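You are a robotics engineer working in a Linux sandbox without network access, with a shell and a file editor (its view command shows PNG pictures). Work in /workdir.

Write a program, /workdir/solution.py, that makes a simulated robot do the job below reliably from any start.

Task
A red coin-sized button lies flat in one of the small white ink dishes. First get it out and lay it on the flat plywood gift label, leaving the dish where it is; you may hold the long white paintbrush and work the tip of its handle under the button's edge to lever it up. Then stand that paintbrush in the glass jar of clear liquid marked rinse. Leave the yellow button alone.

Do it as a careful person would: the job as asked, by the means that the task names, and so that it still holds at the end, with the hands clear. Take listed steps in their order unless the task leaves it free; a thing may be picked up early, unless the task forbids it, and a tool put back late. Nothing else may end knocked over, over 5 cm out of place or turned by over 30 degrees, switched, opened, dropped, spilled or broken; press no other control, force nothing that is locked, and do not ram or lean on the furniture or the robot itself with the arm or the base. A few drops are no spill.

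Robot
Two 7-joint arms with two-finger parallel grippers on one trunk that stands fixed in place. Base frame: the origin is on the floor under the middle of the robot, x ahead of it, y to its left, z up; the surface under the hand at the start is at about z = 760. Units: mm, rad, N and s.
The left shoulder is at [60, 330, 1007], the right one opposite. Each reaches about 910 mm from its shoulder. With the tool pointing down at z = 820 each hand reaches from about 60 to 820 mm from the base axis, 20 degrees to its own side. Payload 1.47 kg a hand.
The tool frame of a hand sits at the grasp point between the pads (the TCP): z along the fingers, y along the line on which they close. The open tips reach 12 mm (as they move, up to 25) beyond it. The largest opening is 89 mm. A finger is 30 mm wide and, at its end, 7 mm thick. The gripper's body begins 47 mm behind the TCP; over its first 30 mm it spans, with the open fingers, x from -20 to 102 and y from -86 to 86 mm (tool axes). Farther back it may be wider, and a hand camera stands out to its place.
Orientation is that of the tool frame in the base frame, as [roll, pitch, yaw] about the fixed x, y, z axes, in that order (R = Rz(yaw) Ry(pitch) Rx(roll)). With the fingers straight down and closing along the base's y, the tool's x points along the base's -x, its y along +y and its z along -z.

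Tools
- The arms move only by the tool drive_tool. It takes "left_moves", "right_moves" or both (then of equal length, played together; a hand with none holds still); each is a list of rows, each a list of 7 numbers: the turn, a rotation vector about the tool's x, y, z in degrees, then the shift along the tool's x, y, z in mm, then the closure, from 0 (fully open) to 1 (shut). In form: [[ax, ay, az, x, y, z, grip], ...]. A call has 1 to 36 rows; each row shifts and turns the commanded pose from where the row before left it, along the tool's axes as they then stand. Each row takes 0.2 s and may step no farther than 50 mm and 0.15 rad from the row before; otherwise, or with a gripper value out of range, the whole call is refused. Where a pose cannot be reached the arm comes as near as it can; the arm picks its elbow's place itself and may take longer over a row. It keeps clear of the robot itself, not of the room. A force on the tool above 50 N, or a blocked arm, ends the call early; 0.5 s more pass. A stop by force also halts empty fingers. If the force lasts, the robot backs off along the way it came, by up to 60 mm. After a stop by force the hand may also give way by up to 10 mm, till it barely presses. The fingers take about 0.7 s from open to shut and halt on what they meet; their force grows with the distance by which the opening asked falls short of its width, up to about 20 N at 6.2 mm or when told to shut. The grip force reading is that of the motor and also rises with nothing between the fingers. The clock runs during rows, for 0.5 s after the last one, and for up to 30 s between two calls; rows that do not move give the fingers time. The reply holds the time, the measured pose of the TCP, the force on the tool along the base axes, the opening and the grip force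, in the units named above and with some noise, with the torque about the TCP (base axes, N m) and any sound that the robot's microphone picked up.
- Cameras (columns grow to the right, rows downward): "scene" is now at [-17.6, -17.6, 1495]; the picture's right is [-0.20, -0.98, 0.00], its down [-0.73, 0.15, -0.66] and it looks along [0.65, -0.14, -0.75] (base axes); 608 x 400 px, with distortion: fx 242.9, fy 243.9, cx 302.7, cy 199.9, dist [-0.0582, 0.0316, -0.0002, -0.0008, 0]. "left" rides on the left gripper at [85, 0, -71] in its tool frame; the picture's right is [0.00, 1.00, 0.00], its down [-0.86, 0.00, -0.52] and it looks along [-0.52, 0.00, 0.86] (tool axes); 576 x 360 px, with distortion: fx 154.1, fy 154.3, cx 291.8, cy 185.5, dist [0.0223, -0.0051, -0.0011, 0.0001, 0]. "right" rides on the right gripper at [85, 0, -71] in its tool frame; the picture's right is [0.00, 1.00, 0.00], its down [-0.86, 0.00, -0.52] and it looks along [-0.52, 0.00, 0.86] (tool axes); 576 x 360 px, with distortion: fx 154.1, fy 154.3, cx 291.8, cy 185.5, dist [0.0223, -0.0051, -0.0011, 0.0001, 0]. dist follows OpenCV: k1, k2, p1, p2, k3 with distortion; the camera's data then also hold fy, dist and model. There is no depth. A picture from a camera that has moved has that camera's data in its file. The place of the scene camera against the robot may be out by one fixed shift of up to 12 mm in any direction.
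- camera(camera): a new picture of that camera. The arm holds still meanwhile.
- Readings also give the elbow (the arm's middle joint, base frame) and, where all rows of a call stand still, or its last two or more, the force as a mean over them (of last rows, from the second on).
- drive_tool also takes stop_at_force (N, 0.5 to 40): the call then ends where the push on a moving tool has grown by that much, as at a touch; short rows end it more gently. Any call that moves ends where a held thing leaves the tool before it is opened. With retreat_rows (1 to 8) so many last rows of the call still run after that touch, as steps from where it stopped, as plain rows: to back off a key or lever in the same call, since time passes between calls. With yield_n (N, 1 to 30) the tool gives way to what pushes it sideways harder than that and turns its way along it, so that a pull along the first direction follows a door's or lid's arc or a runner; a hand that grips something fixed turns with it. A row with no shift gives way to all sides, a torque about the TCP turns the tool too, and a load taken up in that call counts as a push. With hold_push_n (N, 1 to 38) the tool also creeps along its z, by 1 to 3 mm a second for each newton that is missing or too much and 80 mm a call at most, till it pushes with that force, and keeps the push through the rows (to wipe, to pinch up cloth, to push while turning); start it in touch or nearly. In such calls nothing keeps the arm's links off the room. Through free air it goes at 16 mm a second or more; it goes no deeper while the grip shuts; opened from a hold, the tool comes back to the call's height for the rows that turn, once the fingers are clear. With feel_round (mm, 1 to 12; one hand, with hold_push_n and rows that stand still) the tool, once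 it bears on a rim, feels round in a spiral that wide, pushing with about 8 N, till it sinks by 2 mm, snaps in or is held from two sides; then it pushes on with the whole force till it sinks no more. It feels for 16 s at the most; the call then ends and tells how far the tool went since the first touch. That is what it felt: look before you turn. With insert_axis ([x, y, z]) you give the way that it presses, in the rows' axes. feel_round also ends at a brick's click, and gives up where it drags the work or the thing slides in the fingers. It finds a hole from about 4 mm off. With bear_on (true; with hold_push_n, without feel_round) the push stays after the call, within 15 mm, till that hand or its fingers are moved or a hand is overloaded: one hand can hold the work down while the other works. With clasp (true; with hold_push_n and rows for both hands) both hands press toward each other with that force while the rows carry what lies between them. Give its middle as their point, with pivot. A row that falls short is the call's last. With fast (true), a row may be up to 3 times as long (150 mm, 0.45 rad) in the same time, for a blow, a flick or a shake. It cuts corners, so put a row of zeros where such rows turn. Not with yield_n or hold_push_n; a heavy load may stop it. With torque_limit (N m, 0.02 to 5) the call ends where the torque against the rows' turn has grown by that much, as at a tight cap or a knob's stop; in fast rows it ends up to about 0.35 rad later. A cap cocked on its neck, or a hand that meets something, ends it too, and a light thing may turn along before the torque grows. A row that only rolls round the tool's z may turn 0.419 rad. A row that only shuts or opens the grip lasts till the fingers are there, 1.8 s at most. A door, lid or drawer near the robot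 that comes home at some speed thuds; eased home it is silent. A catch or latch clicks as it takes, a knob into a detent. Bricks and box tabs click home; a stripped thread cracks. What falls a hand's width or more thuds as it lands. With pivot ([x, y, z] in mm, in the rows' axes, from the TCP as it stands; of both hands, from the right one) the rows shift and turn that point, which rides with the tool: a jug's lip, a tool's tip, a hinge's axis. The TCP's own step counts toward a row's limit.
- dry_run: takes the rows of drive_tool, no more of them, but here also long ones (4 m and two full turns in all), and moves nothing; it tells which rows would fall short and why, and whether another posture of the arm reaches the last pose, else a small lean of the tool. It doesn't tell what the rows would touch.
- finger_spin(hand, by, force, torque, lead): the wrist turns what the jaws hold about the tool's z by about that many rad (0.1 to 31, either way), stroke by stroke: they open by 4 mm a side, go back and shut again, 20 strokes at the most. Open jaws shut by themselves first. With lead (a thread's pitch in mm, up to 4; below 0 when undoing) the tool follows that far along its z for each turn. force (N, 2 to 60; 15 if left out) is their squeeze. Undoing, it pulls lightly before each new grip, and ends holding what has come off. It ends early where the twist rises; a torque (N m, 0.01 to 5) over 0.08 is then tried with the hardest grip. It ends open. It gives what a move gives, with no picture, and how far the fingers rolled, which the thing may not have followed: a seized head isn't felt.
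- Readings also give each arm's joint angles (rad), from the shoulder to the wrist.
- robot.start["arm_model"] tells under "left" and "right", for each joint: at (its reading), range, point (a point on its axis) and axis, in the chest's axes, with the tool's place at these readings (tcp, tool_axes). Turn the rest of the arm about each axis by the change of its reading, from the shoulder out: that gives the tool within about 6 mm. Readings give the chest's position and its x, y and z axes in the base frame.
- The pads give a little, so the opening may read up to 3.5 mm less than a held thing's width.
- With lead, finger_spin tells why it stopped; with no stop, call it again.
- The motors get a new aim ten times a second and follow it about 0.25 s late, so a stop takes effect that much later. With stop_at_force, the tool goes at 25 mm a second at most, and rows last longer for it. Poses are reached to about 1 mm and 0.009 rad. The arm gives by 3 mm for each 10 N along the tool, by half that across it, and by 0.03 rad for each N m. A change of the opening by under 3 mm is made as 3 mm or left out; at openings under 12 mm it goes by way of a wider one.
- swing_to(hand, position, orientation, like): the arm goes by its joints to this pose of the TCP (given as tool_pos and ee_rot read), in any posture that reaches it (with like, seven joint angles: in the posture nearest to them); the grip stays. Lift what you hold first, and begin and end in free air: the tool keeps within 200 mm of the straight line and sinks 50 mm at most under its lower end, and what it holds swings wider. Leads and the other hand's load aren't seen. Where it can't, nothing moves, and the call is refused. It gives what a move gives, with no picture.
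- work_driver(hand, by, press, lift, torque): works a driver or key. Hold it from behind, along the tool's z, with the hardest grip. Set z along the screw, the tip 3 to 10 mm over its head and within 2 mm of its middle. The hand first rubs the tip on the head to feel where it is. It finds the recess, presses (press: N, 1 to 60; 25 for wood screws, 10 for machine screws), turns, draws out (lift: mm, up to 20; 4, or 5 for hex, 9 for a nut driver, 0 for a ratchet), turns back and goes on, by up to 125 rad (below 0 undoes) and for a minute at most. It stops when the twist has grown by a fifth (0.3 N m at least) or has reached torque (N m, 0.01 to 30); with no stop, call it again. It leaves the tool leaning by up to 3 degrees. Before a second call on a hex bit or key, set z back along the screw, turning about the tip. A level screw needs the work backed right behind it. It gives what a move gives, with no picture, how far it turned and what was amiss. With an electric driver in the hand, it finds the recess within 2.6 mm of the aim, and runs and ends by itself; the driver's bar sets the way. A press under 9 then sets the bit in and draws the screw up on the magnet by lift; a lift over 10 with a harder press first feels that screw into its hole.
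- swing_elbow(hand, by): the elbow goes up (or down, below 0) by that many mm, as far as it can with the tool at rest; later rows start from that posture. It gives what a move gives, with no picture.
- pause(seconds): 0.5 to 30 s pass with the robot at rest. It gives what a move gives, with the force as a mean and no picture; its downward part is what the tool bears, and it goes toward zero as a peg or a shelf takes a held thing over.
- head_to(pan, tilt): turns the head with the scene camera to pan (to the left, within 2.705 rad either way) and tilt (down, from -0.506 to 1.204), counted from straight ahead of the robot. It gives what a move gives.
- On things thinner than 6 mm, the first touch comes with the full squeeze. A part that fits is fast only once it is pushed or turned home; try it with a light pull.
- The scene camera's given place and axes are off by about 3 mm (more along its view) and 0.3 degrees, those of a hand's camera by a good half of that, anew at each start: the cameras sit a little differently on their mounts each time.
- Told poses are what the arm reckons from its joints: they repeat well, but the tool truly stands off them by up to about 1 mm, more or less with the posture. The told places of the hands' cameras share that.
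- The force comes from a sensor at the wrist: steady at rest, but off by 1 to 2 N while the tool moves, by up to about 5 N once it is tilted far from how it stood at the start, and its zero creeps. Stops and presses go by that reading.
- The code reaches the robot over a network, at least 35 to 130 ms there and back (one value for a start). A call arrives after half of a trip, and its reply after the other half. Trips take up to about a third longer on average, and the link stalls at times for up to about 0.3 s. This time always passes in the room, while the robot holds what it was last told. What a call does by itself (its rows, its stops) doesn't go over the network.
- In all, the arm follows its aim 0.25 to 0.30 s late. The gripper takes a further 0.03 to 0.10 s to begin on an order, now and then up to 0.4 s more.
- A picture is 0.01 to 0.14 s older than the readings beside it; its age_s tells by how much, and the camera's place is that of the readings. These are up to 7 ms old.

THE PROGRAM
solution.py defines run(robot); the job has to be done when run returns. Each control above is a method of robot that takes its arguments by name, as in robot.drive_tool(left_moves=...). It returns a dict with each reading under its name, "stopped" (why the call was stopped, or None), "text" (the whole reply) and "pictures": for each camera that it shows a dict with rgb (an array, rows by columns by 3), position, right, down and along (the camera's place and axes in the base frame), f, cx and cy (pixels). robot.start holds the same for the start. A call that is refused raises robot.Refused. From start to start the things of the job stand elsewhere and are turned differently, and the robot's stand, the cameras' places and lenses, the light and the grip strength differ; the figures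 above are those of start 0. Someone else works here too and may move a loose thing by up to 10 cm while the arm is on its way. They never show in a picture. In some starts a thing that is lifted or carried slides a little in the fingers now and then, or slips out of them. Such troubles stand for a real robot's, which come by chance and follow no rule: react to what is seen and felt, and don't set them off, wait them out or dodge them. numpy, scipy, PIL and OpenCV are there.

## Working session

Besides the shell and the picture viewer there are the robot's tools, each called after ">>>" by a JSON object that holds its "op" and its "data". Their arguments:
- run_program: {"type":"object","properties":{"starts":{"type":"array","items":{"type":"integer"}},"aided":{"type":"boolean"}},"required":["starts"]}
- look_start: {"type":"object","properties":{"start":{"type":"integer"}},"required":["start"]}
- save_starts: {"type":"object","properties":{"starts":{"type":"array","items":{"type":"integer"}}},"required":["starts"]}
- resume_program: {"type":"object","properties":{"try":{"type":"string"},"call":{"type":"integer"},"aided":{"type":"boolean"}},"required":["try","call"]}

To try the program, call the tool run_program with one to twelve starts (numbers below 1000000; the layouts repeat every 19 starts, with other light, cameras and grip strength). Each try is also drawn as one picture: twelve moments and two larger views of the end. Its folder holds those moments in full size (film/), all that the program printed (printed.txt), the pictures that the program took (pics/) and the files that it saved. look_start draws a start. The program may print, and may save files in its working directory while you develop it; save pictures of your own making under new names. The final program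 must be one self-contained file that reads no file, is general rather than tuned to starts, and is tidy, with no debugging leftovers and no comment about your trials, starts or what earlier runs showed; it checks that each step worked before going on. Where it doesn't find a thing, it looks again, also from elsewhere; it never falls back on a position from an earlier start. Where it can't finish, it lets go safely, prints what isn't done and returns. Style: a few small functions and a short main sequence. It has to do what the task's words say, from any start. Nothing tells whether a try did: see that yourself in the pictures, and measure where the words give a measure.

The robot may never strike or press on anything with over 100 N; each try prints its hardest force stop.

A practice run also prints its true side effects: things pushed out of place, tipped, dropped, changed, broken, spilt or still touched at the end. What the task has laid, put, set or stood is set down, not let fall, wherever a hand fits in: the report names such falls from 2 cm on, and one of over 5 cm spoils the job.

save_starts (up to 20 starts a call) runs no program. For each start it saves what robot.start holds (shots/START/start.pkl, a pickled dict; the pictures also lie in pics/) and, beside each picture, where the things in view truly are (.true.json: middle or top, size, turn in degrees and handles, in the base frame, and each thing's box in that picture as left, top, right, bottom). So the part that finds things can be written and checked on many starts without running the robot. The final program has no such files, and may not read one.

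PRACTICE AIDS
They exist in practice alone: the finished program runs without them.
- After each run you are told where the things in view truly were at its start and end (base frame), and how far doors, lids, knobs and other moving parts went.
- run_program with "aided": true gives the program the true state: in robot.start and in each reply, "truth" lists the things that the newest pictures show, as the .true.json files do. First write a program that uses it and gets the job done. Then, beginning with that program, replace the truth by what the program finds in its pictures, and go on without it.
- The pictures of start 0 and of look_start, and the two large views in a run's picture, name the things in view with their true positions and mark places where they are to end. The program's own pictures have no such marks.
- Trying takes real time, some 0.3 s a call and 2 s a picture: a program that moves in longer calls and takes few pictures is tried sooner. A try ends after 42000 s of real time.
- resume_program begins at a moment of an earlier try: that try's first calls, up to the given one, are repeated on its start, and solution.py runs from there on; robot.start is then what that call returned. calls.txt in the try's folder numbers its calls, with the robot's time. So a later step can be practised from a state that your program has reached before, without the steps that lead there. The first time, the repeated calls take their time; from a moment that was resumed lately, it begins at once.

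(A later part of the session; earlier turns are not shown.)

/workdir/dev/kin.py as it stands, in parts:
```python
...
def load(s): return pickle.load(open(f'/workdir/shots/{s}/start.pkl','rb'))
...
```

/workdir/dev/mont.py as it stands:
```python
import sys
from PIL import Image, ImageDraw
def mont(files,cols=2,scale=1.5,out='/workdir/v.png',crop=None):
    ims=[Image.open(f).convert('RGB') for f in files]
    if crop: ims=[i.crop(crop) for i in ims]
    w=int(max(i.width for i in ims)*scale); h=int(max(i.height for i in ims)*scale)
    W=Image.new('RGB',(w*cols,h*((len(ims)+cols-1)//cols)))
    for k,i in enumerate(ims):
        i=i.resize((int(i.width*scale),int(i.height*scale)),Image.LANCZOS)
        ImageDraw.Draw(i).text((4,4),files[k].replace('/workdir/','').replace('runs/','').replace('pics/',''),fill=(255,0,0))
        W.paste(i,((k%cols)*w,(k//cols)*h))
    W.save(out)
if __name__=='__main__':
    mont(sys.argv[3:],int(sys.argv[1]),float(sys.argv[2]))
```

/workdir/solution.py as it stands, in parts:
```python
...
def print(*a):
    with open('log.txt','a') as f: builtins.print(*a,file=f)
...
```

View /workdir/v.png

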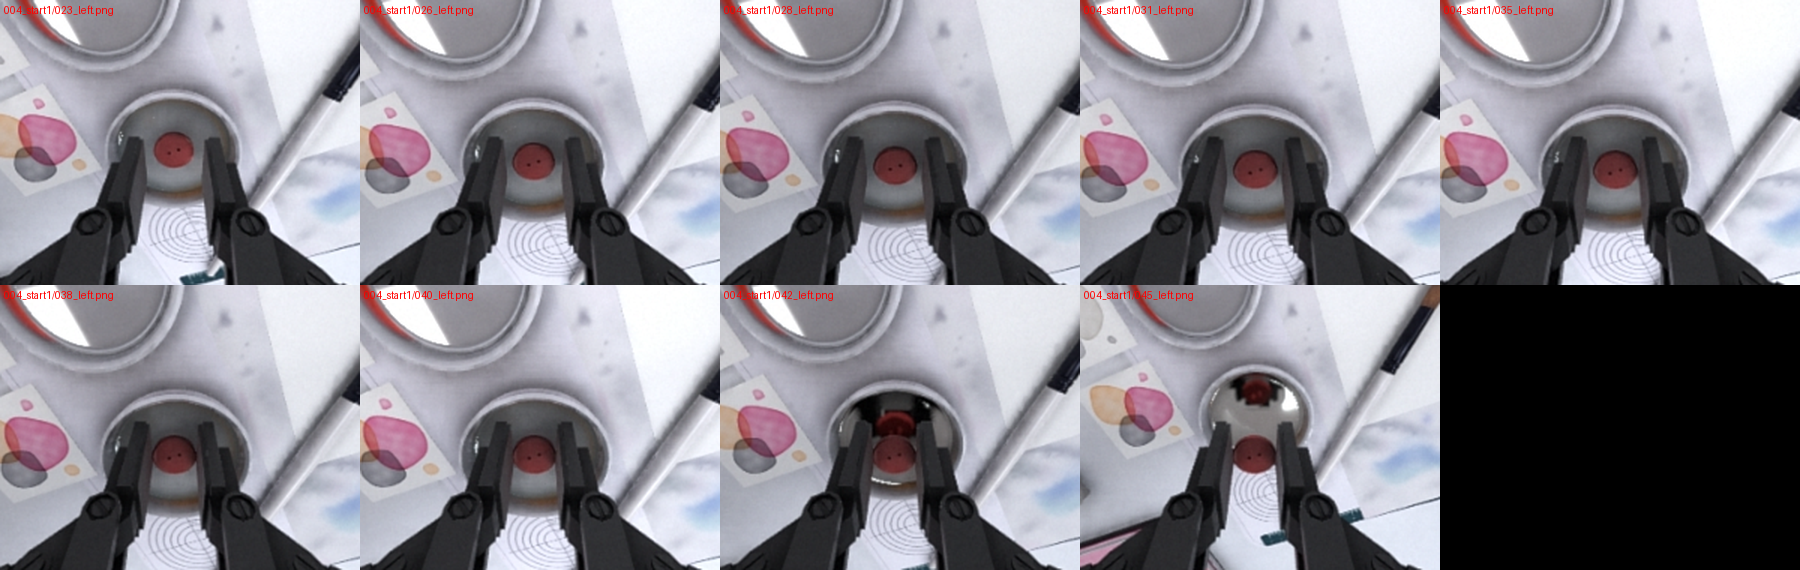

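```bash
cd /workdir; cat > dev/tags.py <<'E'
import sys,glob,json
sys.path.insert(0,'/workdir/dev')
from mont import mont
def looks(d):
    L=json.load(open(d+'/looks.json')); P=sorted(glob.glob(d+'/pics/*.png'))[-len(L):]
    return list(zip(L,P))
if __name__=='__main__':
    d=sorted(glob.glob('/workdir/runs/*'+sys.argv[1]))[-1]
    mont([p for l,p in looks(d) if l['tag'] in sys.argv[2:]],3,1)
E
python3 dev/tags.py 003_start0 wide jar label_hover brush brush_hover brush_up jar_held jar_above jar_in jar_back label_done
```

```text
(no output)
```

View /workdir/v.png

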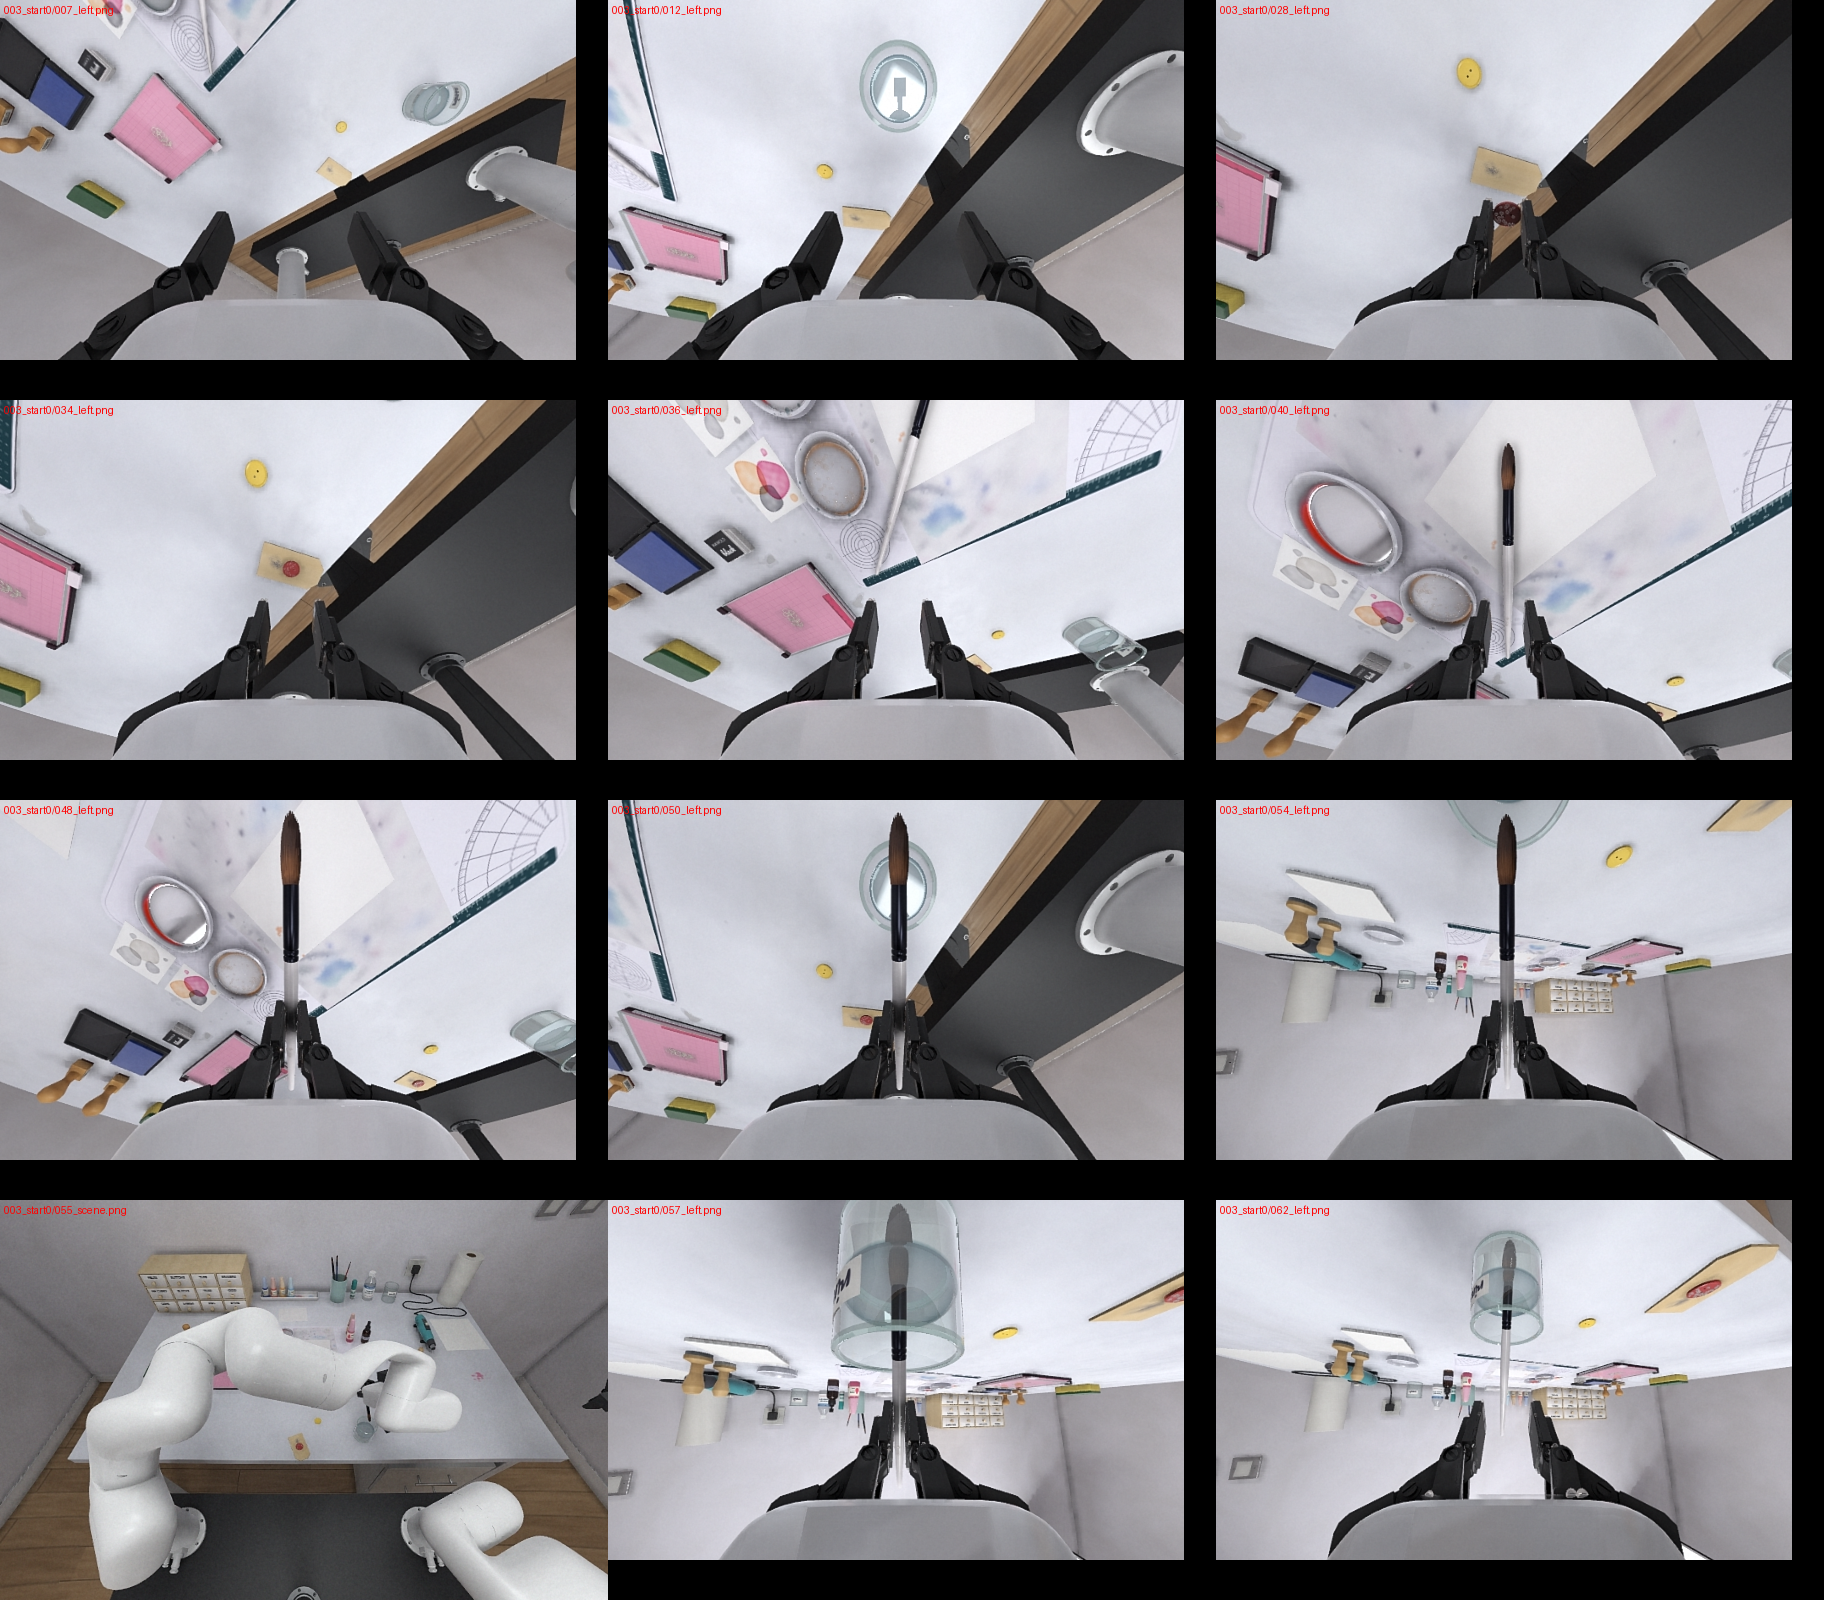

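```bash
cd /workdir; cat > dev/aided2.py <<'E'
import numpy as np, json
from scipy.spatial.transform import Rotation as Rot
def log(*a):
    with open('log.txt','a') as f: print(*a,file=f)
DESK=760.; TIP=25.; UP=np.array([0,0,1.])
def rot(rpy): return Rot.from_euler('xyz',rpy,degrees=True).as_matrix()
def wrap(a): return (a+180)%360-180
def heading(a): return np.array([np.cos(np.radians(a)),np.sin(np.radians(a)),0])
NAMES={'red two-hole button':'btn','white filbert brush':'brush','plywood gift label':'label','rinse jar':'jar','dish of thinned peach ink':'dish','yellow two-hole button':'yel'}
T={}; LOG=[]
def note(rep,tag=''):
    ch=[]
    for o in rep.get('truth',[]):
        n=NAMES.get(o['name'])
        if n:
            v=(o['centre'],o['yaw'],o['tilt'])
            if T.get(n)!=v: ch.append(f'{n}{v}')
            T[n]=v
    if ch: log('      T',tag,*ch)
def snap(arm,cam,tag):
    r=arm.robot.camera(camera=cam); note(r,tag)
    LOG.append(dict(cam=cam,tag=tag,truth=dict(T),seen=[NAMES.get(o['name']) for o in r['truth']],pos=arm.pos.tolist(),R=arm.R.tolist(),w=arm.read('gripper_width'))); json.dump(LOG,open('looks.json','w'))
    return r['pictures'][cam]
class Arm:
    def __init__(s,robot,side):
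        s.robot,s.side,s.reply,s.opening=robot,side,robot.start,89.
        s.sign=1 if side=='left' else -1
        s.shoulder=np.array([60.,330*s.sign,1007])
    def read(s,k): return s.reply[f'{s.side}_{k}']
    @property
    def pos(s): return np.array(s.read('tool_pos'))
    @property
    def R(s): return rot(np.degrees(s.read('ee_rot')))
    def bearing(s,p): return np.degrees(np.arctan2(p[1]-s.shoulder[1],p[0]-s.shoulder[0]))
    def stretch(s,p,R):
        v=p-247*R[:,2]-s.shoulder; a=v@R[:,2]
        return np.hypot(a,np.sqrt(v@v-a*a)-76)
    def angles(s,p,R,twist=0):
        r,pt,y=Rot.from_matrix(R).as_euler('xyz',degrees=True); mid=s.bearing(p)+twist
        return np.array([r%360,pt,mid+wrap(y-mid)])
    def rows(s,p,R,step=40):
        p0,a0=s.pos,s.angles(s.pos,s.R,s.sign*np.degrees(s.read('joint angles')[6])); rows=[]
        a=s.angles(p,R); n=int(max(1,np.ceil(np.linalg.norm(p-p0)/step),np.ceil(np.abs(a-a0).sum()/8)))
        P,A=p0,s.R
        for t in np.arange(1,n+1)/n:
            Q,B=p0+t*(p-p0),rot(a0+t*(a-a0))
            if t<1: Q=Q-max(0,s.stretch(Q,B)-644)*heading(s.bearing(Q))
            rows.append([*Rot.from_matrix(A.T@B).as_rotvec(degrees=True),*(A.T@(Q-P)),1-s.opening/89]); P,A=Q,B
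        return np.array(rows).tolist()
    def drive(s,rows,**kw):
        s.reply=s.robot.drive_tool(**{s.side+'_moves':rows},**kw)
        extra=[l for l in s.reply['text'].split('\n') if 'sound' in l or 'hear' in l]
        if extra: log('   SOUND',extra)
    def move(s,p,R=None,step=40,**kw):
        R=s.R if R is None else R; p=np.array(p,float)
        rows=s.rows(p,R,step)
        for i in range(0,len(rows),36):
            s.drive(rows[i:i+36],**kw)
            if s.reply['stopped']: break
        log(f"{s.reply['time_s']} {s.side} {p.round(1)} {s.angles(p,R).round()} err {np.linalg.norm(s.pos-p):.1f} {np.degrees(Rot.from_matrix(R.T@s.R).magnitude()):.1f} z {s.pos[2]} w {s.read('gripper_width')} F {s.read('ft_force')} q {np.round(s.read('joint angles'),1)} {(s.reply['stopped'] or '')[:70]}")
        note(s.reply)
    def grip(s,opening):
        s.opening=opening; s.drive([[0,0,0,0,0,0,1-opening/89]])
        log('grip',s.read('gripper_width'),s.read('finger_force'),s.read('ft_force')); note(s.reply)
    def squeeze(s):
        while s.opening>0 and s.read('gripper_width')<s.opening+2.5: s.grip(max(0,s.opening-3.2))
        s.grip(0)
    def touch(s,depth,clear):
        s.move(s.pos-depth*UP,step=.6,stop_at_force=1.5)
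        z=s.pos[2]
        for _ in range(3):
            d=z+clear-s.pos[2]
            if d<.25: break
            s.drive([[0,0,0,*(s.R.T@UP*d),1-s.opening/89]]); log('  back',round(s.pos[2]-z,2))
    def pose(s,p,yaw=None,at=(0,0,TIP),lean=0,limit=643):
        yaw=s.bearing(p) if yaw is None else yaw
        axis=heading(s.bearing(p)-90)
        for l in np.arange(lean,60,.5):
            R=Rot.from_rotvec(axis*l,degrees=True).as_matrix()@rot([180,0,yaw])
            if s.stretch(p-R@at,R)<limit: break
        return p-R@at,R
    def look(s,p,h,tag,lean=0,yaw=None):
        s.move(*s.pose(np.array([p[0],p[1],DESK+h]),yaw,(85,0,-71),lean,630)); return snap(s,s.side,tag)
def P(n): return np.array(T[n][0])
def fix(L,n,h,tag,off=0,lean=0):
    for _ in range(3):
        p=P(n); L.look(p+off*heading(L.bearing(p)+90),h,tag,lean)
        if np.linalg.norm(p-P(n))<3: break
    return P(n)
def button(L):
    L.grip(31); fix(L,'btn',230,'btn_far',lean=15)
    b=fix(L,'btn',140,'btn')
    R=L.pose(b+12*UP)[1]; lean=np.degrees(np.arccos(-R[2,2])); at=(-min(7,lean*1.5),0,TIP)
    p,R=L.pose(b+12*UP,at=at)
    L.move(p+8*UP,R); snap(L,'left','btn_hover')
    if np.linalg.norm(b-P('btn'))>3: return False
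    L.move(p-7*UP,R,step=2); L.touch(14,.9); L.squeeze()
    pitch=L.angles(L.pos,R)[1]; hold=L.R.T@(b-L.pos)
    L.move(L.pos+14*UP,step=3)
    if L.read('gripper_width')<15: L.move(*L.pose(b+90*UP)); return False
    L.move(*L.pose(b+90*UP,lean=-pitch)); snap(L,'left','btn_up')
    g=fix(L,'label',190,'label_held')
    if L.read('gripper_width')<15: return False
    R=rot([180,pitch,L.bearing(g)]); L.move(g+90*UP-R@hold,R); L.move(g+14*UP-R@hold,R); snap(L,'left','label_hover')
    if L.read('gripper_width')<15: L.move(L.pos+80*UP); return False
    L.touch(16,.6); L.grip(27); L.grip(31); L.move(L.pos+20*UP,step=5);L.move(L.pos+70*UP)
    L.look(g,190,'label_done')
    return np.linalg.norm(P('btn')-P('label'))<20
def brush(L):
    L.grip(27); fix(L,'brush',230,'brush_far',lean=20)
    c=P('brush'); yaw=T['brush'][1]-90; g=c+8*heading(yaw)
    L.move(*L.pose(g+95*UP,yaw)); snap(L,'left','brush')
    if np.linalg.norm(c-P('brush'))>3: return False
    p,R=L.pose(g+25*UP,yaw); L.move(p,R); snap(L,'left','brush_hover')
    if np.linalg.norm(c-P('brush'))>3: return False
    L.move(p-20*UP,R,step=5); L.touch(16,1); L.squeeze()
    tip=L.R.T@(c+114*heading(yaw)-L.pos); Rin=L.R.T@rot([180,0,yaw])
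    L.move(L.pos+14*UP,step=4); L.move(*L.pose(g+120*UP,yaw)); snap(L,'left','brush_up')
    if L.read('gripper_width')<4: return False
    j=fix(L,'jar',220,'jar_held',off=70); j[2]=DESK
    if L.read('gripper_width')<4: return False
    opts=[]
    for roll in (0,20,-20,40,-40,60,-60):
        for rel in range(-140,141,20):
            az=L.bearing(j)+rel; R=rot([180+roll,54,az])@Rin.T
            lo=j+22*heading(az)+9*UP-R@tip; hi=j+5*heading(az)+90*UP-R@tip
            st=max(L.stretch(lo,R),L.stretch(hi,R))
            opts.append((abs(roll)+abs(abs(rel)-90)*.2+5*max(0,st-620),roll,rel,st,lo,hi,R))
    opts.sort(key=lambda o:o[0])
    for _,roll,rel,st,lo,hi,R in opts[:8]:
        rows=L.rows(hi,R); d=L.robot.dry_run(left_moves=rows[:36]); log(roll,rel,round(st),len(rows),d['text'])
        if 'short' not in d['text']: break
    L.move(hi,R); snap(L,'left','jar_above')
    if L.read('gripper_width')<4: return False
    L.move(lo,R,step=8,stop_at_force=3); L.touch(8,0); snap(L,'left','jar_in')
    L.grip(13);L.grip(30)
    L.move(L.pos-70*R[:,2]); snap(L,'left','jar_back')
    L.move(L.pos+80*UP)
    L.look(j,330,'end')
    return True
def run(robot):
    note(robot.start,'start')
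    L,Rr=Arm(robot,'left'),Arm(robot,'right')
    Rr.move([200,-600,1080],rot([180,0,90]))
    L.look([560,0],380,'wide',lean=30)
    fix(L,'label',190,'label'); fix(L,'jar',220,'jar',off=70)
    for _ in range(3):
        if button(L): break
        log('RETRY button'); L.move(*L.pose(np.array([*L.pos[:2],900]))); L.look([560,0],380,'wide',lean=30)
    for _ in range(3):
        if brush(L): break
        log('RETRY brush'); L.move(*L.pose(np.array([*L.pos[:2],900]))); L.look([560,0],380,'wide',lean=30)
E
cp dev/aided2.py solution.py
```

```text
(no output)
```

>>> {"op": "run_program", "data": {"starts": [2,4,5,8,11,13,15,16], "aided": true}}

```text
start 2: the program ran to its end; ended at 111 s after 77 calls; force stops 0; side effects: none; picture: runs/005_start2/film.png
truly, at the start (base frame, mm): red two-hole button middle [699.0, 34.0, 768.0], turned -90.0 degrees; plywood gift label middle [311.0, 58.0, 761.0], turned -14.0 degrees; white filbert brush middle [661.0, -23.0, 767.0], turned 47.0 degrees; rinse jar middle [501.0, -38.0, 792.0], turned 70.0 degrees; yellow two-hole button middle [350.0, -100.0, 762.0], turned -90.0 degrees; platform lid middle [561.0, 229.0, 774.0], turned to -0.2 degrees (shut 0.0, open 172.0); stamping platform middle [562.0, 231.0, 769.0], turned -90.0 degrees; stained paper towel middle [708.0, -102.0, 762.0], its own corners [[562.0, -14.0, 762.0], [570.0, -203.0, 762.0], [854.0, -191.0, 762.0], [847.0, -2.0, 762.0]], 100% lying open; craft mat middle [711.0, -105.0, 761.0], turned -90.0 degrees; white card middle [712.0, -99.0, 763.0], its own corners [[659.0, -29.0, 762.0], [658.0, -169.0, 763.0], [766.0, -169.0, 763.0], [767.0, -30.0, 763.0]], 100% lying open; rose ink cap middle [766.0, -257.0, 843.0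], turned -90.0 degrees; unglazed tile coaster middle [540.0, -435.0, 764.0], turned -90.0 degrees; spray pump middle [760.0, -323.0, 858.0], slid to -0.0 (shut 0.0, open 6.0); black ink cube lid middle [700.0, 210.0, 776.0], turned -90.0 degrees; black ink cube middle [700.0, 210.0, 768.0], turned -90.0 degrees; dish of thinned peach ink middle [699.0, 34.0, 769.0], turned -90.0 degrees
truly, at the end (base frame, mm): red two-hole button middle [311.0, 58.0, 765.0], turned -113.0 degrees; plywood gift label middle [311.0, 58.0, 761.0], turned -14.0 degrees; white filbert brush middle [536.0, -7.0, 852.0], turned -57.0 degrees; rinse jar middle [501.0, -38.0, 792.0], turned 70.0 degrees; yellow two-hole button middle [350.0, -100.0, 762.0], turned -90.0 degrees; platform lid middle [561.0, 229.0, 774.0], turned to -0.2 degrees (shut 0.0, open 172.0); stamping platform middle [562.0, 231.0, 769.0], turned -90.0 degrees; dish of thinned peach ink middle [699.0, 34.0, 769.0], turned -90.0 degrees; stained paper towel middle [708.0, -102.0, 762.0], its own corners [[562.0, -13.0, 762.0], [569.0, -202.0, 762.0], [854.0, -191.0, 762.0], [847.0, -2.0, 762.0]], 100% lying open; white card middle [712.0, -99.0, 763.0], its own corners [[658.0, -28.0, 763.0], [657.0, -168.0, 763.0], [765.0, -169.0, 763.0], [766.0, -29.0, 763.0]], 100% lying open; craft mat middle [711.0, -105.0, 761.0], turned -90.0 degrees; three-colour ink swatch middle [732.0, 115.0, 761.0], its own corners [[700.0, 146.0, 760.0], [700.0, 83.0, 762.0], [763.0, 83.0, 762.0], [763.0, 146.0, 760.0]], 100% lying open; black ink cube lid middle [700.0, 210.0, 776.0], turned -90.0 degrees; black ink cube middle [700.0, 210.0, 768.0], turned -90.0 degrees
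truly, parts that move: platform lid turns from 0 (shut) to 172 (open) degrees: -0.2 at the start, -0.2 to -0.2 on the way, -0.2 at the end; spray pump slides from 0 (shut) to 6 (open) mm: -0 at the start, -0 to -0 on the way, -0 at the end

start 4: the program ran to its end; ended at 152 s after 120 calls; force stops 0; side effects: red button was dropped, not set down; picture: runs/005_start4/film.png
truly, at the start (base frame, mm): red two-hole button middle [699.0, 84.0, 768.0], turned -90.0 degrees; plywood gift label middle [297.0, 102.0, 761.0], turned 107.0 degrees; white filbert brush middle [661.0, 27.0, 767.0], turned 47.0 degrees; rinse jar middle [277.0, -80.0, 792.0], turned -55.0 degrees; platform lid middle [561.0, 279.0, 774.0], turned to -0.2 degrees (shut 0.0, open 172.0); stamping platform middle [562.0, 281.0, 769.0], turned -90.0 degrees; yellow two-hole button middle [350.0, -50.0, 762.0], turned -90.0 degrees; black ink cube lid middle [700.0, 260.0, 776.0], turned -90.0 degrees; dish of thinned peach ink middle [699.0, 84.0, 769.0], turned -90.0 degrees; black ink cube middle [700.0, 260.0, 768.0], turned -90.0 degrees; three-colour ink swatch middle [732.0, 165.0, 761.0], its own corners [[700.0, 196.0, 760.0], [700.0, 133.0, 762.0], [763.0, 133.0, 762.0], [763.0, 196.0, 760.0]], 100% lying open; unglazed tile coaster middle [540.0, -385.0, 764.0], turned -90.0 degrees
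truly, at the end (base frame, mm): red two-hole button middle [625.0, 86.0, 764.0], turned -108.0 degrees; plywood gift label middle [297.0, 102.0, 761.0], turned 107.0 degrees; white filbert brush middle [321.0, -65.0, 852.0], turned -78.0 degrees; rinse jar middle [277.0, -80.0, 792.0], turned -55.0 degrees; yellow two-hole button middle [350.0, -50.0, 762.0], turned -90.0 degrees
truly, parts that move: platform lid turns from 0 (shut) to 172 (open) degrees: -0.2 at the start, -0.2 to -0.2 on the way, -0.2 at the end

start 5: the program ran to its end; ended at 108 s after 75 calls; force stops 0; side effects: none; picture: runs/005_start5/film.png
truly, at the start (base frame, mm): red two-hole button middle [699.0, 134.0, 768.0], turned -90.0 degrees; plywood gift label middle [360.0, 258.0, 761.0], turned -134.0 degrees; white filbert brush middle [661.0, 77.0, 767.0], turned 47.0 degrees; rinse jar middle [473.0, 55.0, 792.0], turned -51.0 degrees; yellow two-hole button middle [350.0, 0.0, 762.0], turned -90.0 degrees; platform lid middle [561.0, 329.0, 774.0], turned to -0.2 degrees (shut 0.0, open 172.0); stamping platform middle [562.0, 331.0, 769.0], turned -90.0 degrees; stained paper towel middle [708.0, -2.0, 762.0], its own corners [[562.0, 86.0, 762.0], [570.0, -103.0, 762.0], [855.0, -91.0, 762.0], [847.0, 98.0, 762.0]], 100% lying open; craft mat middle [711.0, -5.0, 761.0], turned -90.0 degrees; white card middle [712.0, 1.0, 763.0], its own corners [[659.0, 71.0, 762.0], [658.0, -69.0, 763.0], [766.0, -69.0, 763.0], [767.0, 70.0, 763.0]], 100% lying open; unglazed tile coaster middle [540.0, -335.0, 764.0], turned -90.0 degrees; rose ink cap middle [766.0, -157.0, 843.0], turned -90.0 degrees
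truly, at the end (base frame, mm): red two-hole button middle [360.0, 259.0, 765.0], turned -88.0 degrees; plywood gift label middle [360.0, 258.0, 761.0], turned -134.0 degrees; white filbert brush middle [505.0, 89.0, 852.0], turned -50.0 degrees; rinse jar middle [473.0, 55.0, 792.0], turned -51.0 degrees; yellow two-hole button middle [350.0, 0.0, 762.0], turned -90.0 degrees; platform lid middle [561.0, 329.0, 774.0], turned to -0.2 degrees (shut 0.0, open 172.0); stamping platform middle [562.0, 331.0, 769.0], turned -90.0 degrees; dish of thinned peach ink middle [699.0, 134.0, 769.0], turned -90.0 degrees; stained paper towel middle [708.0, -2.0, 762.0], its own corners [[562.0, 86.0, 762.0], [570.0, -103.0, 762.0], [855.0, -91.0, 762.0], [847.0, 98.0, 762.0]], 100% lying open; white card middle [712.0, 1.0, 763.0], its own corners [[659.0, 71.0, 763.0], [658.0, -69.0, 763.0], [766.0, -69.0, 763.0], [767.0, 70.0, 763.0]], 100% lying open; craft mat middle [711.0, -5.0, 761.0], turned -90.0 degrees; three-colour ink swatch middle [732.0, 215.0, 761.0], its own corners [[700.0, 246.0, 760.0], [700.0, 183.0, 762.0], [763.0, 183.0, 762.0], [763.0, 246.0, 760.0]], 100% lying open; black ink cube lid middle [700.0, 310.0, 776.0], turned -90.0 degrees; black ink cube middle [700.0, 310.0, 768.0], turned -90.0 degrees
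truly, parts that move: platform lid turns from 0 (shut) to 172 (open) degrees: -0.2 at the start, -0.2 to -0.2 on the way, -0.2 at the end; spray pump slides from 0 (shut) to 6 (open) mm: -0 at the start, -0 to -0 on the way, -0 at the end

start 8: the program ran to its end; ended at 100 s after 74 calls; force stops 0; side effects: none; picture: runs/005_start8/film.png
truly, at the start (base frame, mm): red two-hole button middle [749.0, 84.0, 768.0], turned -90.0 degrees; plywood gift label middle [557.0, -5.0, 761.0], turned 99.0 degrees; white filbert brush middle [711.0, 28.0, 767.0], turned 47.0 degrees; rinse jar middle [477.0, -344.0, 792.0], turned 139.0 degrees; yellow two-hole button middle [400.0, -50.0, 762.0], turned -90.0 degrees; platform lid middle [611.0, 279.0, 774.0], turned to -0.2 degrees (shut 0.0, open 172.0); stamping platform middle [612.0, 281.0, 769.0], turned -90.0 degrees
truly, at the end (base frame, mm): red two-hole button middle [558.0, -5.0, 765.0], turned -105.0 degrees; plywood gift label middle [557.0, -5.0, 761.0], turned 99.0 degrees; white filbert brush middle [522.0, -357.0, 852.0], turned -118.0 degrees; rinse jar middle [477.0, -344.0, 792.0], turned 139.0 degrees; unglazed tile coaster middle [590.0, -385.0, 764.0], turned -90.0 degrees; grey foam cleaning dauber middle [630.0, -470.0, 795.0], turned -90.0 degrees; yellow two-hole button middle [400.0, -50.0, 762.0], turned -90.0 degrees; clean mixing dish middle [710.0, -385.0, 767.0], turned -90.0 degrees; felt ink dauber middle [690.0, -470.0, 795.0], turned -90.0 degrees; spray pump middle [810.0, -273.0, 858.0], slid to -0.0 (shut 0.0, open 6.0); rose ink cap middle [816.0, -207.0, 843.0], turned -90.0 degrees; alcohol spray bottle middle [810.0, -273.0, 803.0],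 turned -90.0 degrees; rose ink bottle middle [816.0, -207.0, 811.0], turned -90.0 degrees
truly, parts that move: platform lid turns from 0 (shut) to 172 (open) degrees: -0.2 at the start, -0.2 to -0.2 on the way, -0.2 at the end; spray pump slides from 0 (shut) to 6 (open) mm: -0 at the start, -0 to -0 on the way, -0 at the end; top pedestal drawer slides from 0 (shut) to 455 (open) mm: -0 at the start, -0 to -0 on the way, -0 at the end

start 11: the program ran to its end; ended at 101 s after 75 calls; force stops 0; side effects: none; picture: runs/005_start11/film.png
truly, at the start (base frame, mm): red two-hole button middle [749.0, 134.0, 768.0], turned -90.0 degrees; plywood gift label middle [498.0, 74.0, 761.0], turned 158.0 degrees; white filbert brush middle [711.0, 77.0, 767.0], turned 47.0 degrees; rinse jar middle [320.0, 58.0, 792.0], turned -28.0 degrees; yellow two-hole button middle [400.0, 0.0, 762.0], turned -90.0 degrees; platform lid middle [611.0, 329.0, 774.0], turned to -0.2 degrees (shut 0.0, open 172.0); stamping platform middle [612.0, 331.0, 769.0], turned -90.0 degrees
truly, at the end (base frame, mm): red two-hole button middle [498.0, 74.0, 765.0], turned -106.0 degrees; plywood gift label middle [498.0, 74.0, 761.0], turned 158.0 degrees; white filbert brush middle [359.0, 83.0, 853.0], turned -55.0 degrees; rinse jar middle [320.0, 58.0, 792.0], turned -28.0 degrees; yellow two-hole button middle [400.0, 0.0, 762.0], turned -90.0 degrees
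truly, parts that move: platform lid turns from 0 (shut) to 172 (open) degrees: -0.2 at the start, -0.2 to -0.2 on the way, -0.2 at the end; spray pump slides from 0 (shut) to 6 (open) mm: -0 at the start, -0 to -0 on the way, -0 at the end

start 13: the program ran to its end; ended at 100 s after 74 calls; force stops 0; side effects: none; picture: runs/005_start13/film.png
truly, at the start (base frame, mm): red two-hole button middle [699.0, 84.0, 768.0], turned -90.0 degrees; plywood gift label middle [449.0, -19.0, 761.0], turned 32.0 degrees; white filbert brush middle [661.0, 27.0, 767.0], turned 47.0 degrees; rinse jar middle [392.0, 111.0, 792.0], turned 170.0 degrees; yellow two-hole button middle [350.0, -50.0, 762.0], turned -90.0 degrees; platform lid middle [561.0, 279.0, 774.0], turned to -0.2 degrees (shut 0.0, open 172.0); stamping platform middle [562.0, 281.0, 769.0], turned -90.0 degrees
truly, at the end (base frame, mm): red two-hole button middle [448.0, -19.0, 765.0], turned -112.0 degrees; plywood gift label middle [449.0, -19.0, 761.0], turned 32.0 degrees; white filbert brush middle [425.0, 144.0, 852.0], turned -36.0 degrees; rinse jar middle [392.0, 111.0, 792.0], turned 170.0 degrees; yellow two-hole button middle [350.0, -50.0, 762.0], turned -90.0 degrees; platform lid middle [561.0, 279.0, 774.0], turned to -0.2 degrees (shut 0.0, open 172.0); stamping platform middle [562.0, 281.0, 769.0], turned -90.0 degrees
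truly, parts that move: platform lid turns from 0 (shut) to 172 (open) degrees: -0.2 at the start, -0.2 to -0.2 on the way, -0.2 at the end

start 15: the program ran to its end; ended at 108 s after 75 calls; force stops 0; side effects: none; picture: runs/005_start15/film.png
truly, at the start (base frame, mm): red two-hole button middle [749.0, 34.0, 768.0], turned -90.0 degrees; plywood gift label middle [416.0, -188.0, 761.0], turned -55.0 degrees; white filbert brush middle [711.0, -23.0, 767.0], turned 47.0 degrees; rinse jar middle [408.0, -318.0, 792.0], turned 177.0 degrees; yellow two-hole button middle [400.0, -100.0, 762.0], turned -90.0 degrees; unglazed tile coaster middle [590.0, -435.0, 764.0], turned -90.0 degrees; sponge middle [620.0, 530.0, 776.0]
truly, at the end (base frame, mm): red two-hole button middle [410.0, -198.0, 765.0], turned -118.0 degrees; plywood gift label middle [416.0, -188.0, 761.0], turned -55.0 degrees; white filbert brush middle [456.0, -326.0, 853.0], turned -78.0 degrees; rinse jar middle [410.0, -319.0, 792.0], turned 179.0 degrees; yellow two-hole button middle [400.0, -100.0, 762.0], turned -90.0 degrees; unglazed tile coaster middle [590.0, -435.0, 764.0], turned -90.0 degrees; grey foam cleaning dauber middle [630.0, -520.0, 795.0], turned -90.0 degrees
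truly, parts that move: platform lid turns from 0 (shut) to 172 (open) degrees: -0.2 at the start, -0.2 to -0.2 on the way, -0.2 at the end; spray pump slides from 0 (shut) to 6 (open) mm: -0 at the start, -0 to -0 on the way, -0 at the end

start 16: the program ran to its end; ended at 152 s after 108 calls; force stops 0; side effects: none; picture: runs/005_start16/film.png
truly, at the start (base frame, mm): red two-hole button middle [749.0, 34.0, 768.0], turned -90.0 degrees; plywood gift label middle [515.0, 79.0, 761.0], turned 8.0 degrees; white filbert brush middle [711.0, -22.0, 767.0], turned 47.0 degrees; rinse jar middle [486.0, -339.0, 792.0], turned -145.0 degrees; yellow two-hole button middle [400.0, -100.0, 762.0], turned -90.0 degrees; sponge middle [620.0, 530.0, 776.0]
truly, at the end (base frame, mm): red two-hole button middle [754.0, 36.0, 768.0], turned -87.0 degrees; plywood gift label middle [515.0, 79.0, 761.0], turned 8.0 degrees; white filbert brush middle [530.0, -324.0, 853.0], turned -69.0 degrees; rinse jar middle [486.0, -339.0, 792.0], turned -146.0 degrees; yellow two-hole button middle [400.0, -100.0, 762.0], turned -90.0 degrees; unglazed tile coaster middle [590.0, -435.0, 764.0], turned -90.0 degrees; grey foam cleaning dauber middle [630.0, -520.0, 795.0], turned -90.0 degrees; clean mixing dish middle [710.0, -435.0, 767.0], turned -90.0 degrees; spray pump middle [810.0, -324.0, 858.0], slid to -0.0 (shut 0.0, open 6.0); felt ink dauber middle [690.0, -520.0, 795.0], turned -90.0 degrees; rose ink cap middle [816.0, -257.0, 843.0], turned -90.0 degrees; alcohol spray bottle middle [810.0, -324.0, 803.0], turned -90.0 degrees; rose ink bottle middle [816.0, -257.0, 811.0], turned -90.0 degrees; stained paper towel middle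 [759.0, -103.0, 762.0], its own corners [[612.0, -14.0, 762.0], [620.0, -203.0, 762.0], [905.0, -191.0, 762.0], [897.0, -2.0, 762.0]], 100% lying open; craft mat middle [761.0, -106.0, 761.0], turned -90.0 degrees; white card middle [762.0, -99.0, 763.0], its own corners [[709.0, -29.0, 763.0], [708.0, -169.0, 763.0], [816.0, -170.0, 763.0], [817.0, -30.0, 763.0]], 100% lying open
truly, parts that move: platform lid turns from 0 (shut) to 172 (open) degrees: -0.2 at the start, -0.2 to -0.2 on the way, -0.2 at the end; spray pump slides from 0 (shut) to 6 (open) mm: -0 at the start, -0 to -0 on the way, -0 at the end
```

```bash
cd /workdir; cat > dev/lg.sh <<'E'
sed 's/stopped in row [0-9]* ([a-z ]*): the force.*/TOUCH/; s/ q \[[^]]*\]//; s/ left / /; s/  */ /g; s/\.0\([],)]\)/\1/g' runs/$1/log.txt | cut -c1-150
E
sh dev/lg.sh 005_start4 | sed -n 9,52p; echo ------; sh dev/lg.sh 005_start16 | sed -n 10,32p; echo -----;  sh dev/lg.sh 005_start15 | sed -n 11,44p; grep -c "left the tool" runs/005*/log.txt
```

```text
22.4 [699. 84. 813.] [180. 0. -21.] err 0.7 0.2 z 812.6 w 30.8 F [0.2, 0.3, -0.3] 
25.0 [699. 84. 798.] [180. 0. -21.] err 1.8 0.2 z 799.6 w 30.8 F [-0.1, 0.4, -0.3] 
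28.9 [698.8 84.7 785.6] [180. -0. -21.] err 4.6 0.1 z 790.2 w 30.8 F [-0.1, 0, 0.4] TOUCH
 T btn([699, 84, 767], -90, 0)
 back 0.1
 back 1.3
grip 27.9 0.1 [0, 0.3, -0.1]
 T btn([699, 84, 768], -90, 0)
grip 24.8 0.2 [-0.1, 0.1, -0.1]
 T btn([699, 85, 768], -90, 0)
grip 24.1 18.4 [0.1, 0.3, 0]
grip 24.1 27.2 [0, 0.3, -0.2]
37.4 [699.2 84.7 805.5] [180. -0. -21.] err 0.6 0.0 z 805.1 w 24.1 F [0.2, 0.2, -0.5] 
 T btn([699, 85, 781], -90, 0)
38.5 [699. 84. 883.] [180. 0. -21.] err 0.1 0.1 z 882.9 w 23.7 F [0, 0, -0.3] 
 T btn([699, 84, 859], -102, 0)
39.9 [235.7 160.9 879. ] [180. -0. -44.] err 351.4 17.2 z 882.7 w 0.0 F [0.4, 0.5, -0.6] stopped in row 4 (left hand): the held thing left the tool; t
 T btn([625, 86, 764], -108, 0)
RETRY button
41.0 [582.3 103.1 925. ] [180. 0. -23.] err 0.5 0.4 z 924.6 w 0.0 F [0.1, 0.1, -0.1] 
42.7 [ 528.2 21. 1036. ] [180. -30. -33.] err 1.1 0.5 z 1036.3 w 0.0 F [-0.1, 0.3, -0.5] 
grip 30.8 0.1 [-0.1, 0.3, -0.6]
45.6 [566.5 111.3 899.4] [180. -15. -23.] err 1.0 0.6 z 899.1 w 30.8 F [-0.2, 0.2, -0.3] 
46.7 [547. 119.7 829. ] [180. 0. -23.] err 1.0 0.5 z 829.5 w 30.8 F [0.1, 0.2, -0.6] 
48.0 [625. 86. 809.] [180. 0. -23.] err 1.1 0.4 z 808.1 w 30.8 F [0.3, -0.1, -0.2] 
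50.3 [625. 86. 794.] [180. 0. -23.] err 1.1 0.3 z 794.6 w 30.8 F [-0.1, 0.6, 1.5] 
 T brush([660, 27, 767], 46, 89)
51.3 [625.9 85.8 780.6] [180. -0. -23.] err 14.1 0.1 z 794.7 w 30.8 F [-0.4, 0.6, 0.6] TOUCH
 back 0.9
grip 27.9 0.0 [0.1, 0.2, -0.5]
 T brush([659, 27, 767], 46, 89)
grip 24.8 0.1 [0, 0.3, -0.6]
grip 20.8 0.1 [0, 0.4, -0.7]
grip 17.9 0.0 [-0.1, 0.3, -0.5]
grip 14.8 0.1 [0, 0.5, -0.6]
grip 12.0 0.0 [-0.1, 0.4, -0.6]
grip 8.1 0.1 [0, 0.4, -0.5]
grip 6.0 0.0 [-0.1, 0.5, -0.5]
grip 3.2 0.1 [0.1, 0.5, -0.6]
grip 0.0 22.6 [0.1, 0.5, -0.5]
grip 0.0 22.9 [0.1, 0.5, -0.5]
67.0 [625.6 85.8 809.6] [180. -0. -23.] err 0.8 0.0 z 809.6 w 0.0 F [0.2, 0.1, -0.2] 
68.0 [625. 86. 879.] [180. 0. -23.] err 0.8 0.3 z 878.6 w 0.0 F [0.2, 0.3, -0.9] 
RETRY button
------
21.8 [752. 32.7 813.8] [180. -8. -23.] err 1.1 0.1 z 813.1 w 30.3 F [-0.3, -0.4, -0.3] 
24.3 [752. 32.7 798.8] [180. -8. -23.] err 0.9 0.2 z 799.3 w 30.3 F [-0.1, -0.1, 0.1] 
28.1 [752.3 32.1 785.3] [180. -9. -23.] err 6.8 0.0 z 792.1 w 30.3 F [-0.2, 0, 0.6] TOUCH
 T btn([749, 34, 767], -90, 0)
 back 1.1
grip 27.6 0.0 [0.1, -0.3, 0]
 T btn([749, 34, 768], -90, 0)
grip 24.3 0.0 [0, -0.3, 0]
grip 24.0 18.5 [0, -0.3, 0.2]
 T btn([749, 34, 768], -90, 1)
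grip 0.0 21.7 [-0.1, 0, 1.1]
 T btn([752, 37, 768], -88, 0) brush([711, -23, 767], 47, 89) dish([750, 34, 769], -90, 0)
35.1 [752.4 32.7 809.6] [180. -8. -23.] err 7.4 0.1 z 802.2 w 0.0 F [-0.2, -0.1, -0.2] stopped in row 3 (left hand): the held thing left the tool; the
36.5 [745.4 35.5 882.7] [180. -9. -23.] err 0.6 0.2 z 883.0 w 0.0 F [-0.3, -0.2, 0.3] 
RETRY button
37.6 [741.9 37. 924.6] [180. -10. -23.] err 0.6 0.2 z 924.2 w 0.0 F [-0.3, -0.1, -0.1] 
39.8 [ 528.2 21. 1036. ] [180. -30. -33.] err 1.7 0.6 z 1035.6 w 0.0 F [-0.3, -0.1, 0.3] 
grip 30.9 0.1 [-0.2, 0.1, 0.1]
43.6 [693.3 61.8 899.4] [180. -15. -23.] err 1.6 0.1 z 901.0 w 30.9 F [-0.1, 0, -0.2] 
45.6 [673.7 70.1 829. ] [180. 0. -23.] err 1.6 0.1 z 827.9 w 30.9 F [0, -0.3, 0.2] 
47.0 [754.8 35.8 813.8] [180. -9. -23.] err 0.9 0.3 z 814.6 w 30.9 F [-0.3, 0, 0.4] 
49.5 [754.8 35.8 798.8] [180. -9. -23.] err 1.5 0.3 z 797.4 w 30.9 F [0, -0.4, 0.2] 
52.3 [754.5 35.4 783.4] [180. -9. -23.] err 8.9 0.0 z 792.3 w 30.9 F [0.1, -0.1, 0.6] TOUCH
-----
24.6 [752. 32.7 798.8] [180. -8. -23.] err 1.7 0.3 z 797.5 w 30.8 F [-0.1, 0.1, -0.2] 
27.2 [752.8 33.6 783.5] [180. -8. -23.] err 9.0 0.0 z 792.5 w 30.8 F [0.4, 0.1, 0.5] TOUCH
 T btn([749, 34, 767], -90, 0)
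 back 0.7
grip 27.6 0.1 [0.3, 0, 0.2]
 T btn([749, 34, 768], -90, 0)
grip 24.8 0.2 [0.3, -0.1, 0.2]
grip 23.9 17.8 [0.2, -0.2, 0.4]
 T btn([749, 34, 768], -90, 1)
grip 23.9 18.6 [0.4, -0.1, 0.5]
grip 23.9 27.1 [0.4, 0, 0.3]
36.2 [751.9 33.4 807.5] [180. -8. -23.] err 0.3 0.0 z 807.2 w 23.9 F [0, -0.1, -0.5] 
 T btn([749, 34, 781], -90, 1)
37.4 [745.4 35.5 882.7] [180. -9. -23.] err 1.0 0.3 z 883.5 w 23.9 F [0.2, 0.1, -0.2] 
 T btn([743, 36, 858], -90, 2)
 T btn_up btn([743, 37, 857], -90, 2)
40.4 [ 367.9 -117.9 879. ] [180. 0. -56.] err 1.8 0.3 z 877.9 w 23.9 F [0.2, 0.3, -0.2] 
 T btn([363, -111, 853], -122, 7)
41.8 [ 418.1 -190. 876.5] [180. -8. -56.] err 1.4 0.4 z 876.4 w 23.9 F [0.1, 0.1, 0.2] 
 T btn([416, -189, 850], -123, 2)
42.9 [ 418.1 -190. 800.5] [180. -8. -56.] err 0.9 0.4 z 801.0 w 23.9 F [-0.1, -0.3, -0.2] 
 T btn([417, -187, 775], -122, 2)
 T label_hover btn([416, -187, 775], -122, 2)
47.2 [ 418.6 -189.5 785. ] [180. -9. -55.] err 6.3 0.1 z 791.2 w 23.9 F [0, 0, 0.1] TOUCH
 T btn([416, -187, 765], -122, 2)
 back 0.0
 back 1.4
grip 26.7 0.0 [0.2, 0.1, 1.1]
 T btn([412, -197, 765], -118, 1)
grip 30.8 0.1 [-0.1, -0.1, 0.1]
 T btn([410, -198, 765], -118, 0)
52.6 [ 417.7 -189.2 812.7] [180. -8. -55.] err 0.6 0.1 z 813.2 w 30.8 F [0.1, 0, 0.1] 
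53.8 [ 417.6 -189.5 883.2] [180. -8. -55.] err 0.5 0.1 z 883.1 w 30.8 F [0.6, 0.1, 0.1] 
55.0 [ 367.9 -117.9 879. ] [180. 0. -56.] err 0.4 0.4 z 878.8 w 30.8 F [0.1, -0.1, -0.5] 
runs/005_start11/log.txt:0
runs/005_start13/log.txt:0
runs/005_start15/log.txt:0
runs/005_start16/log.txt:2
runs/005_start2/log.txt:0
runs/005_start4/log.txt:1
runs/005_start5/log.txt:0
runs/005_start8/log.txt:0
```

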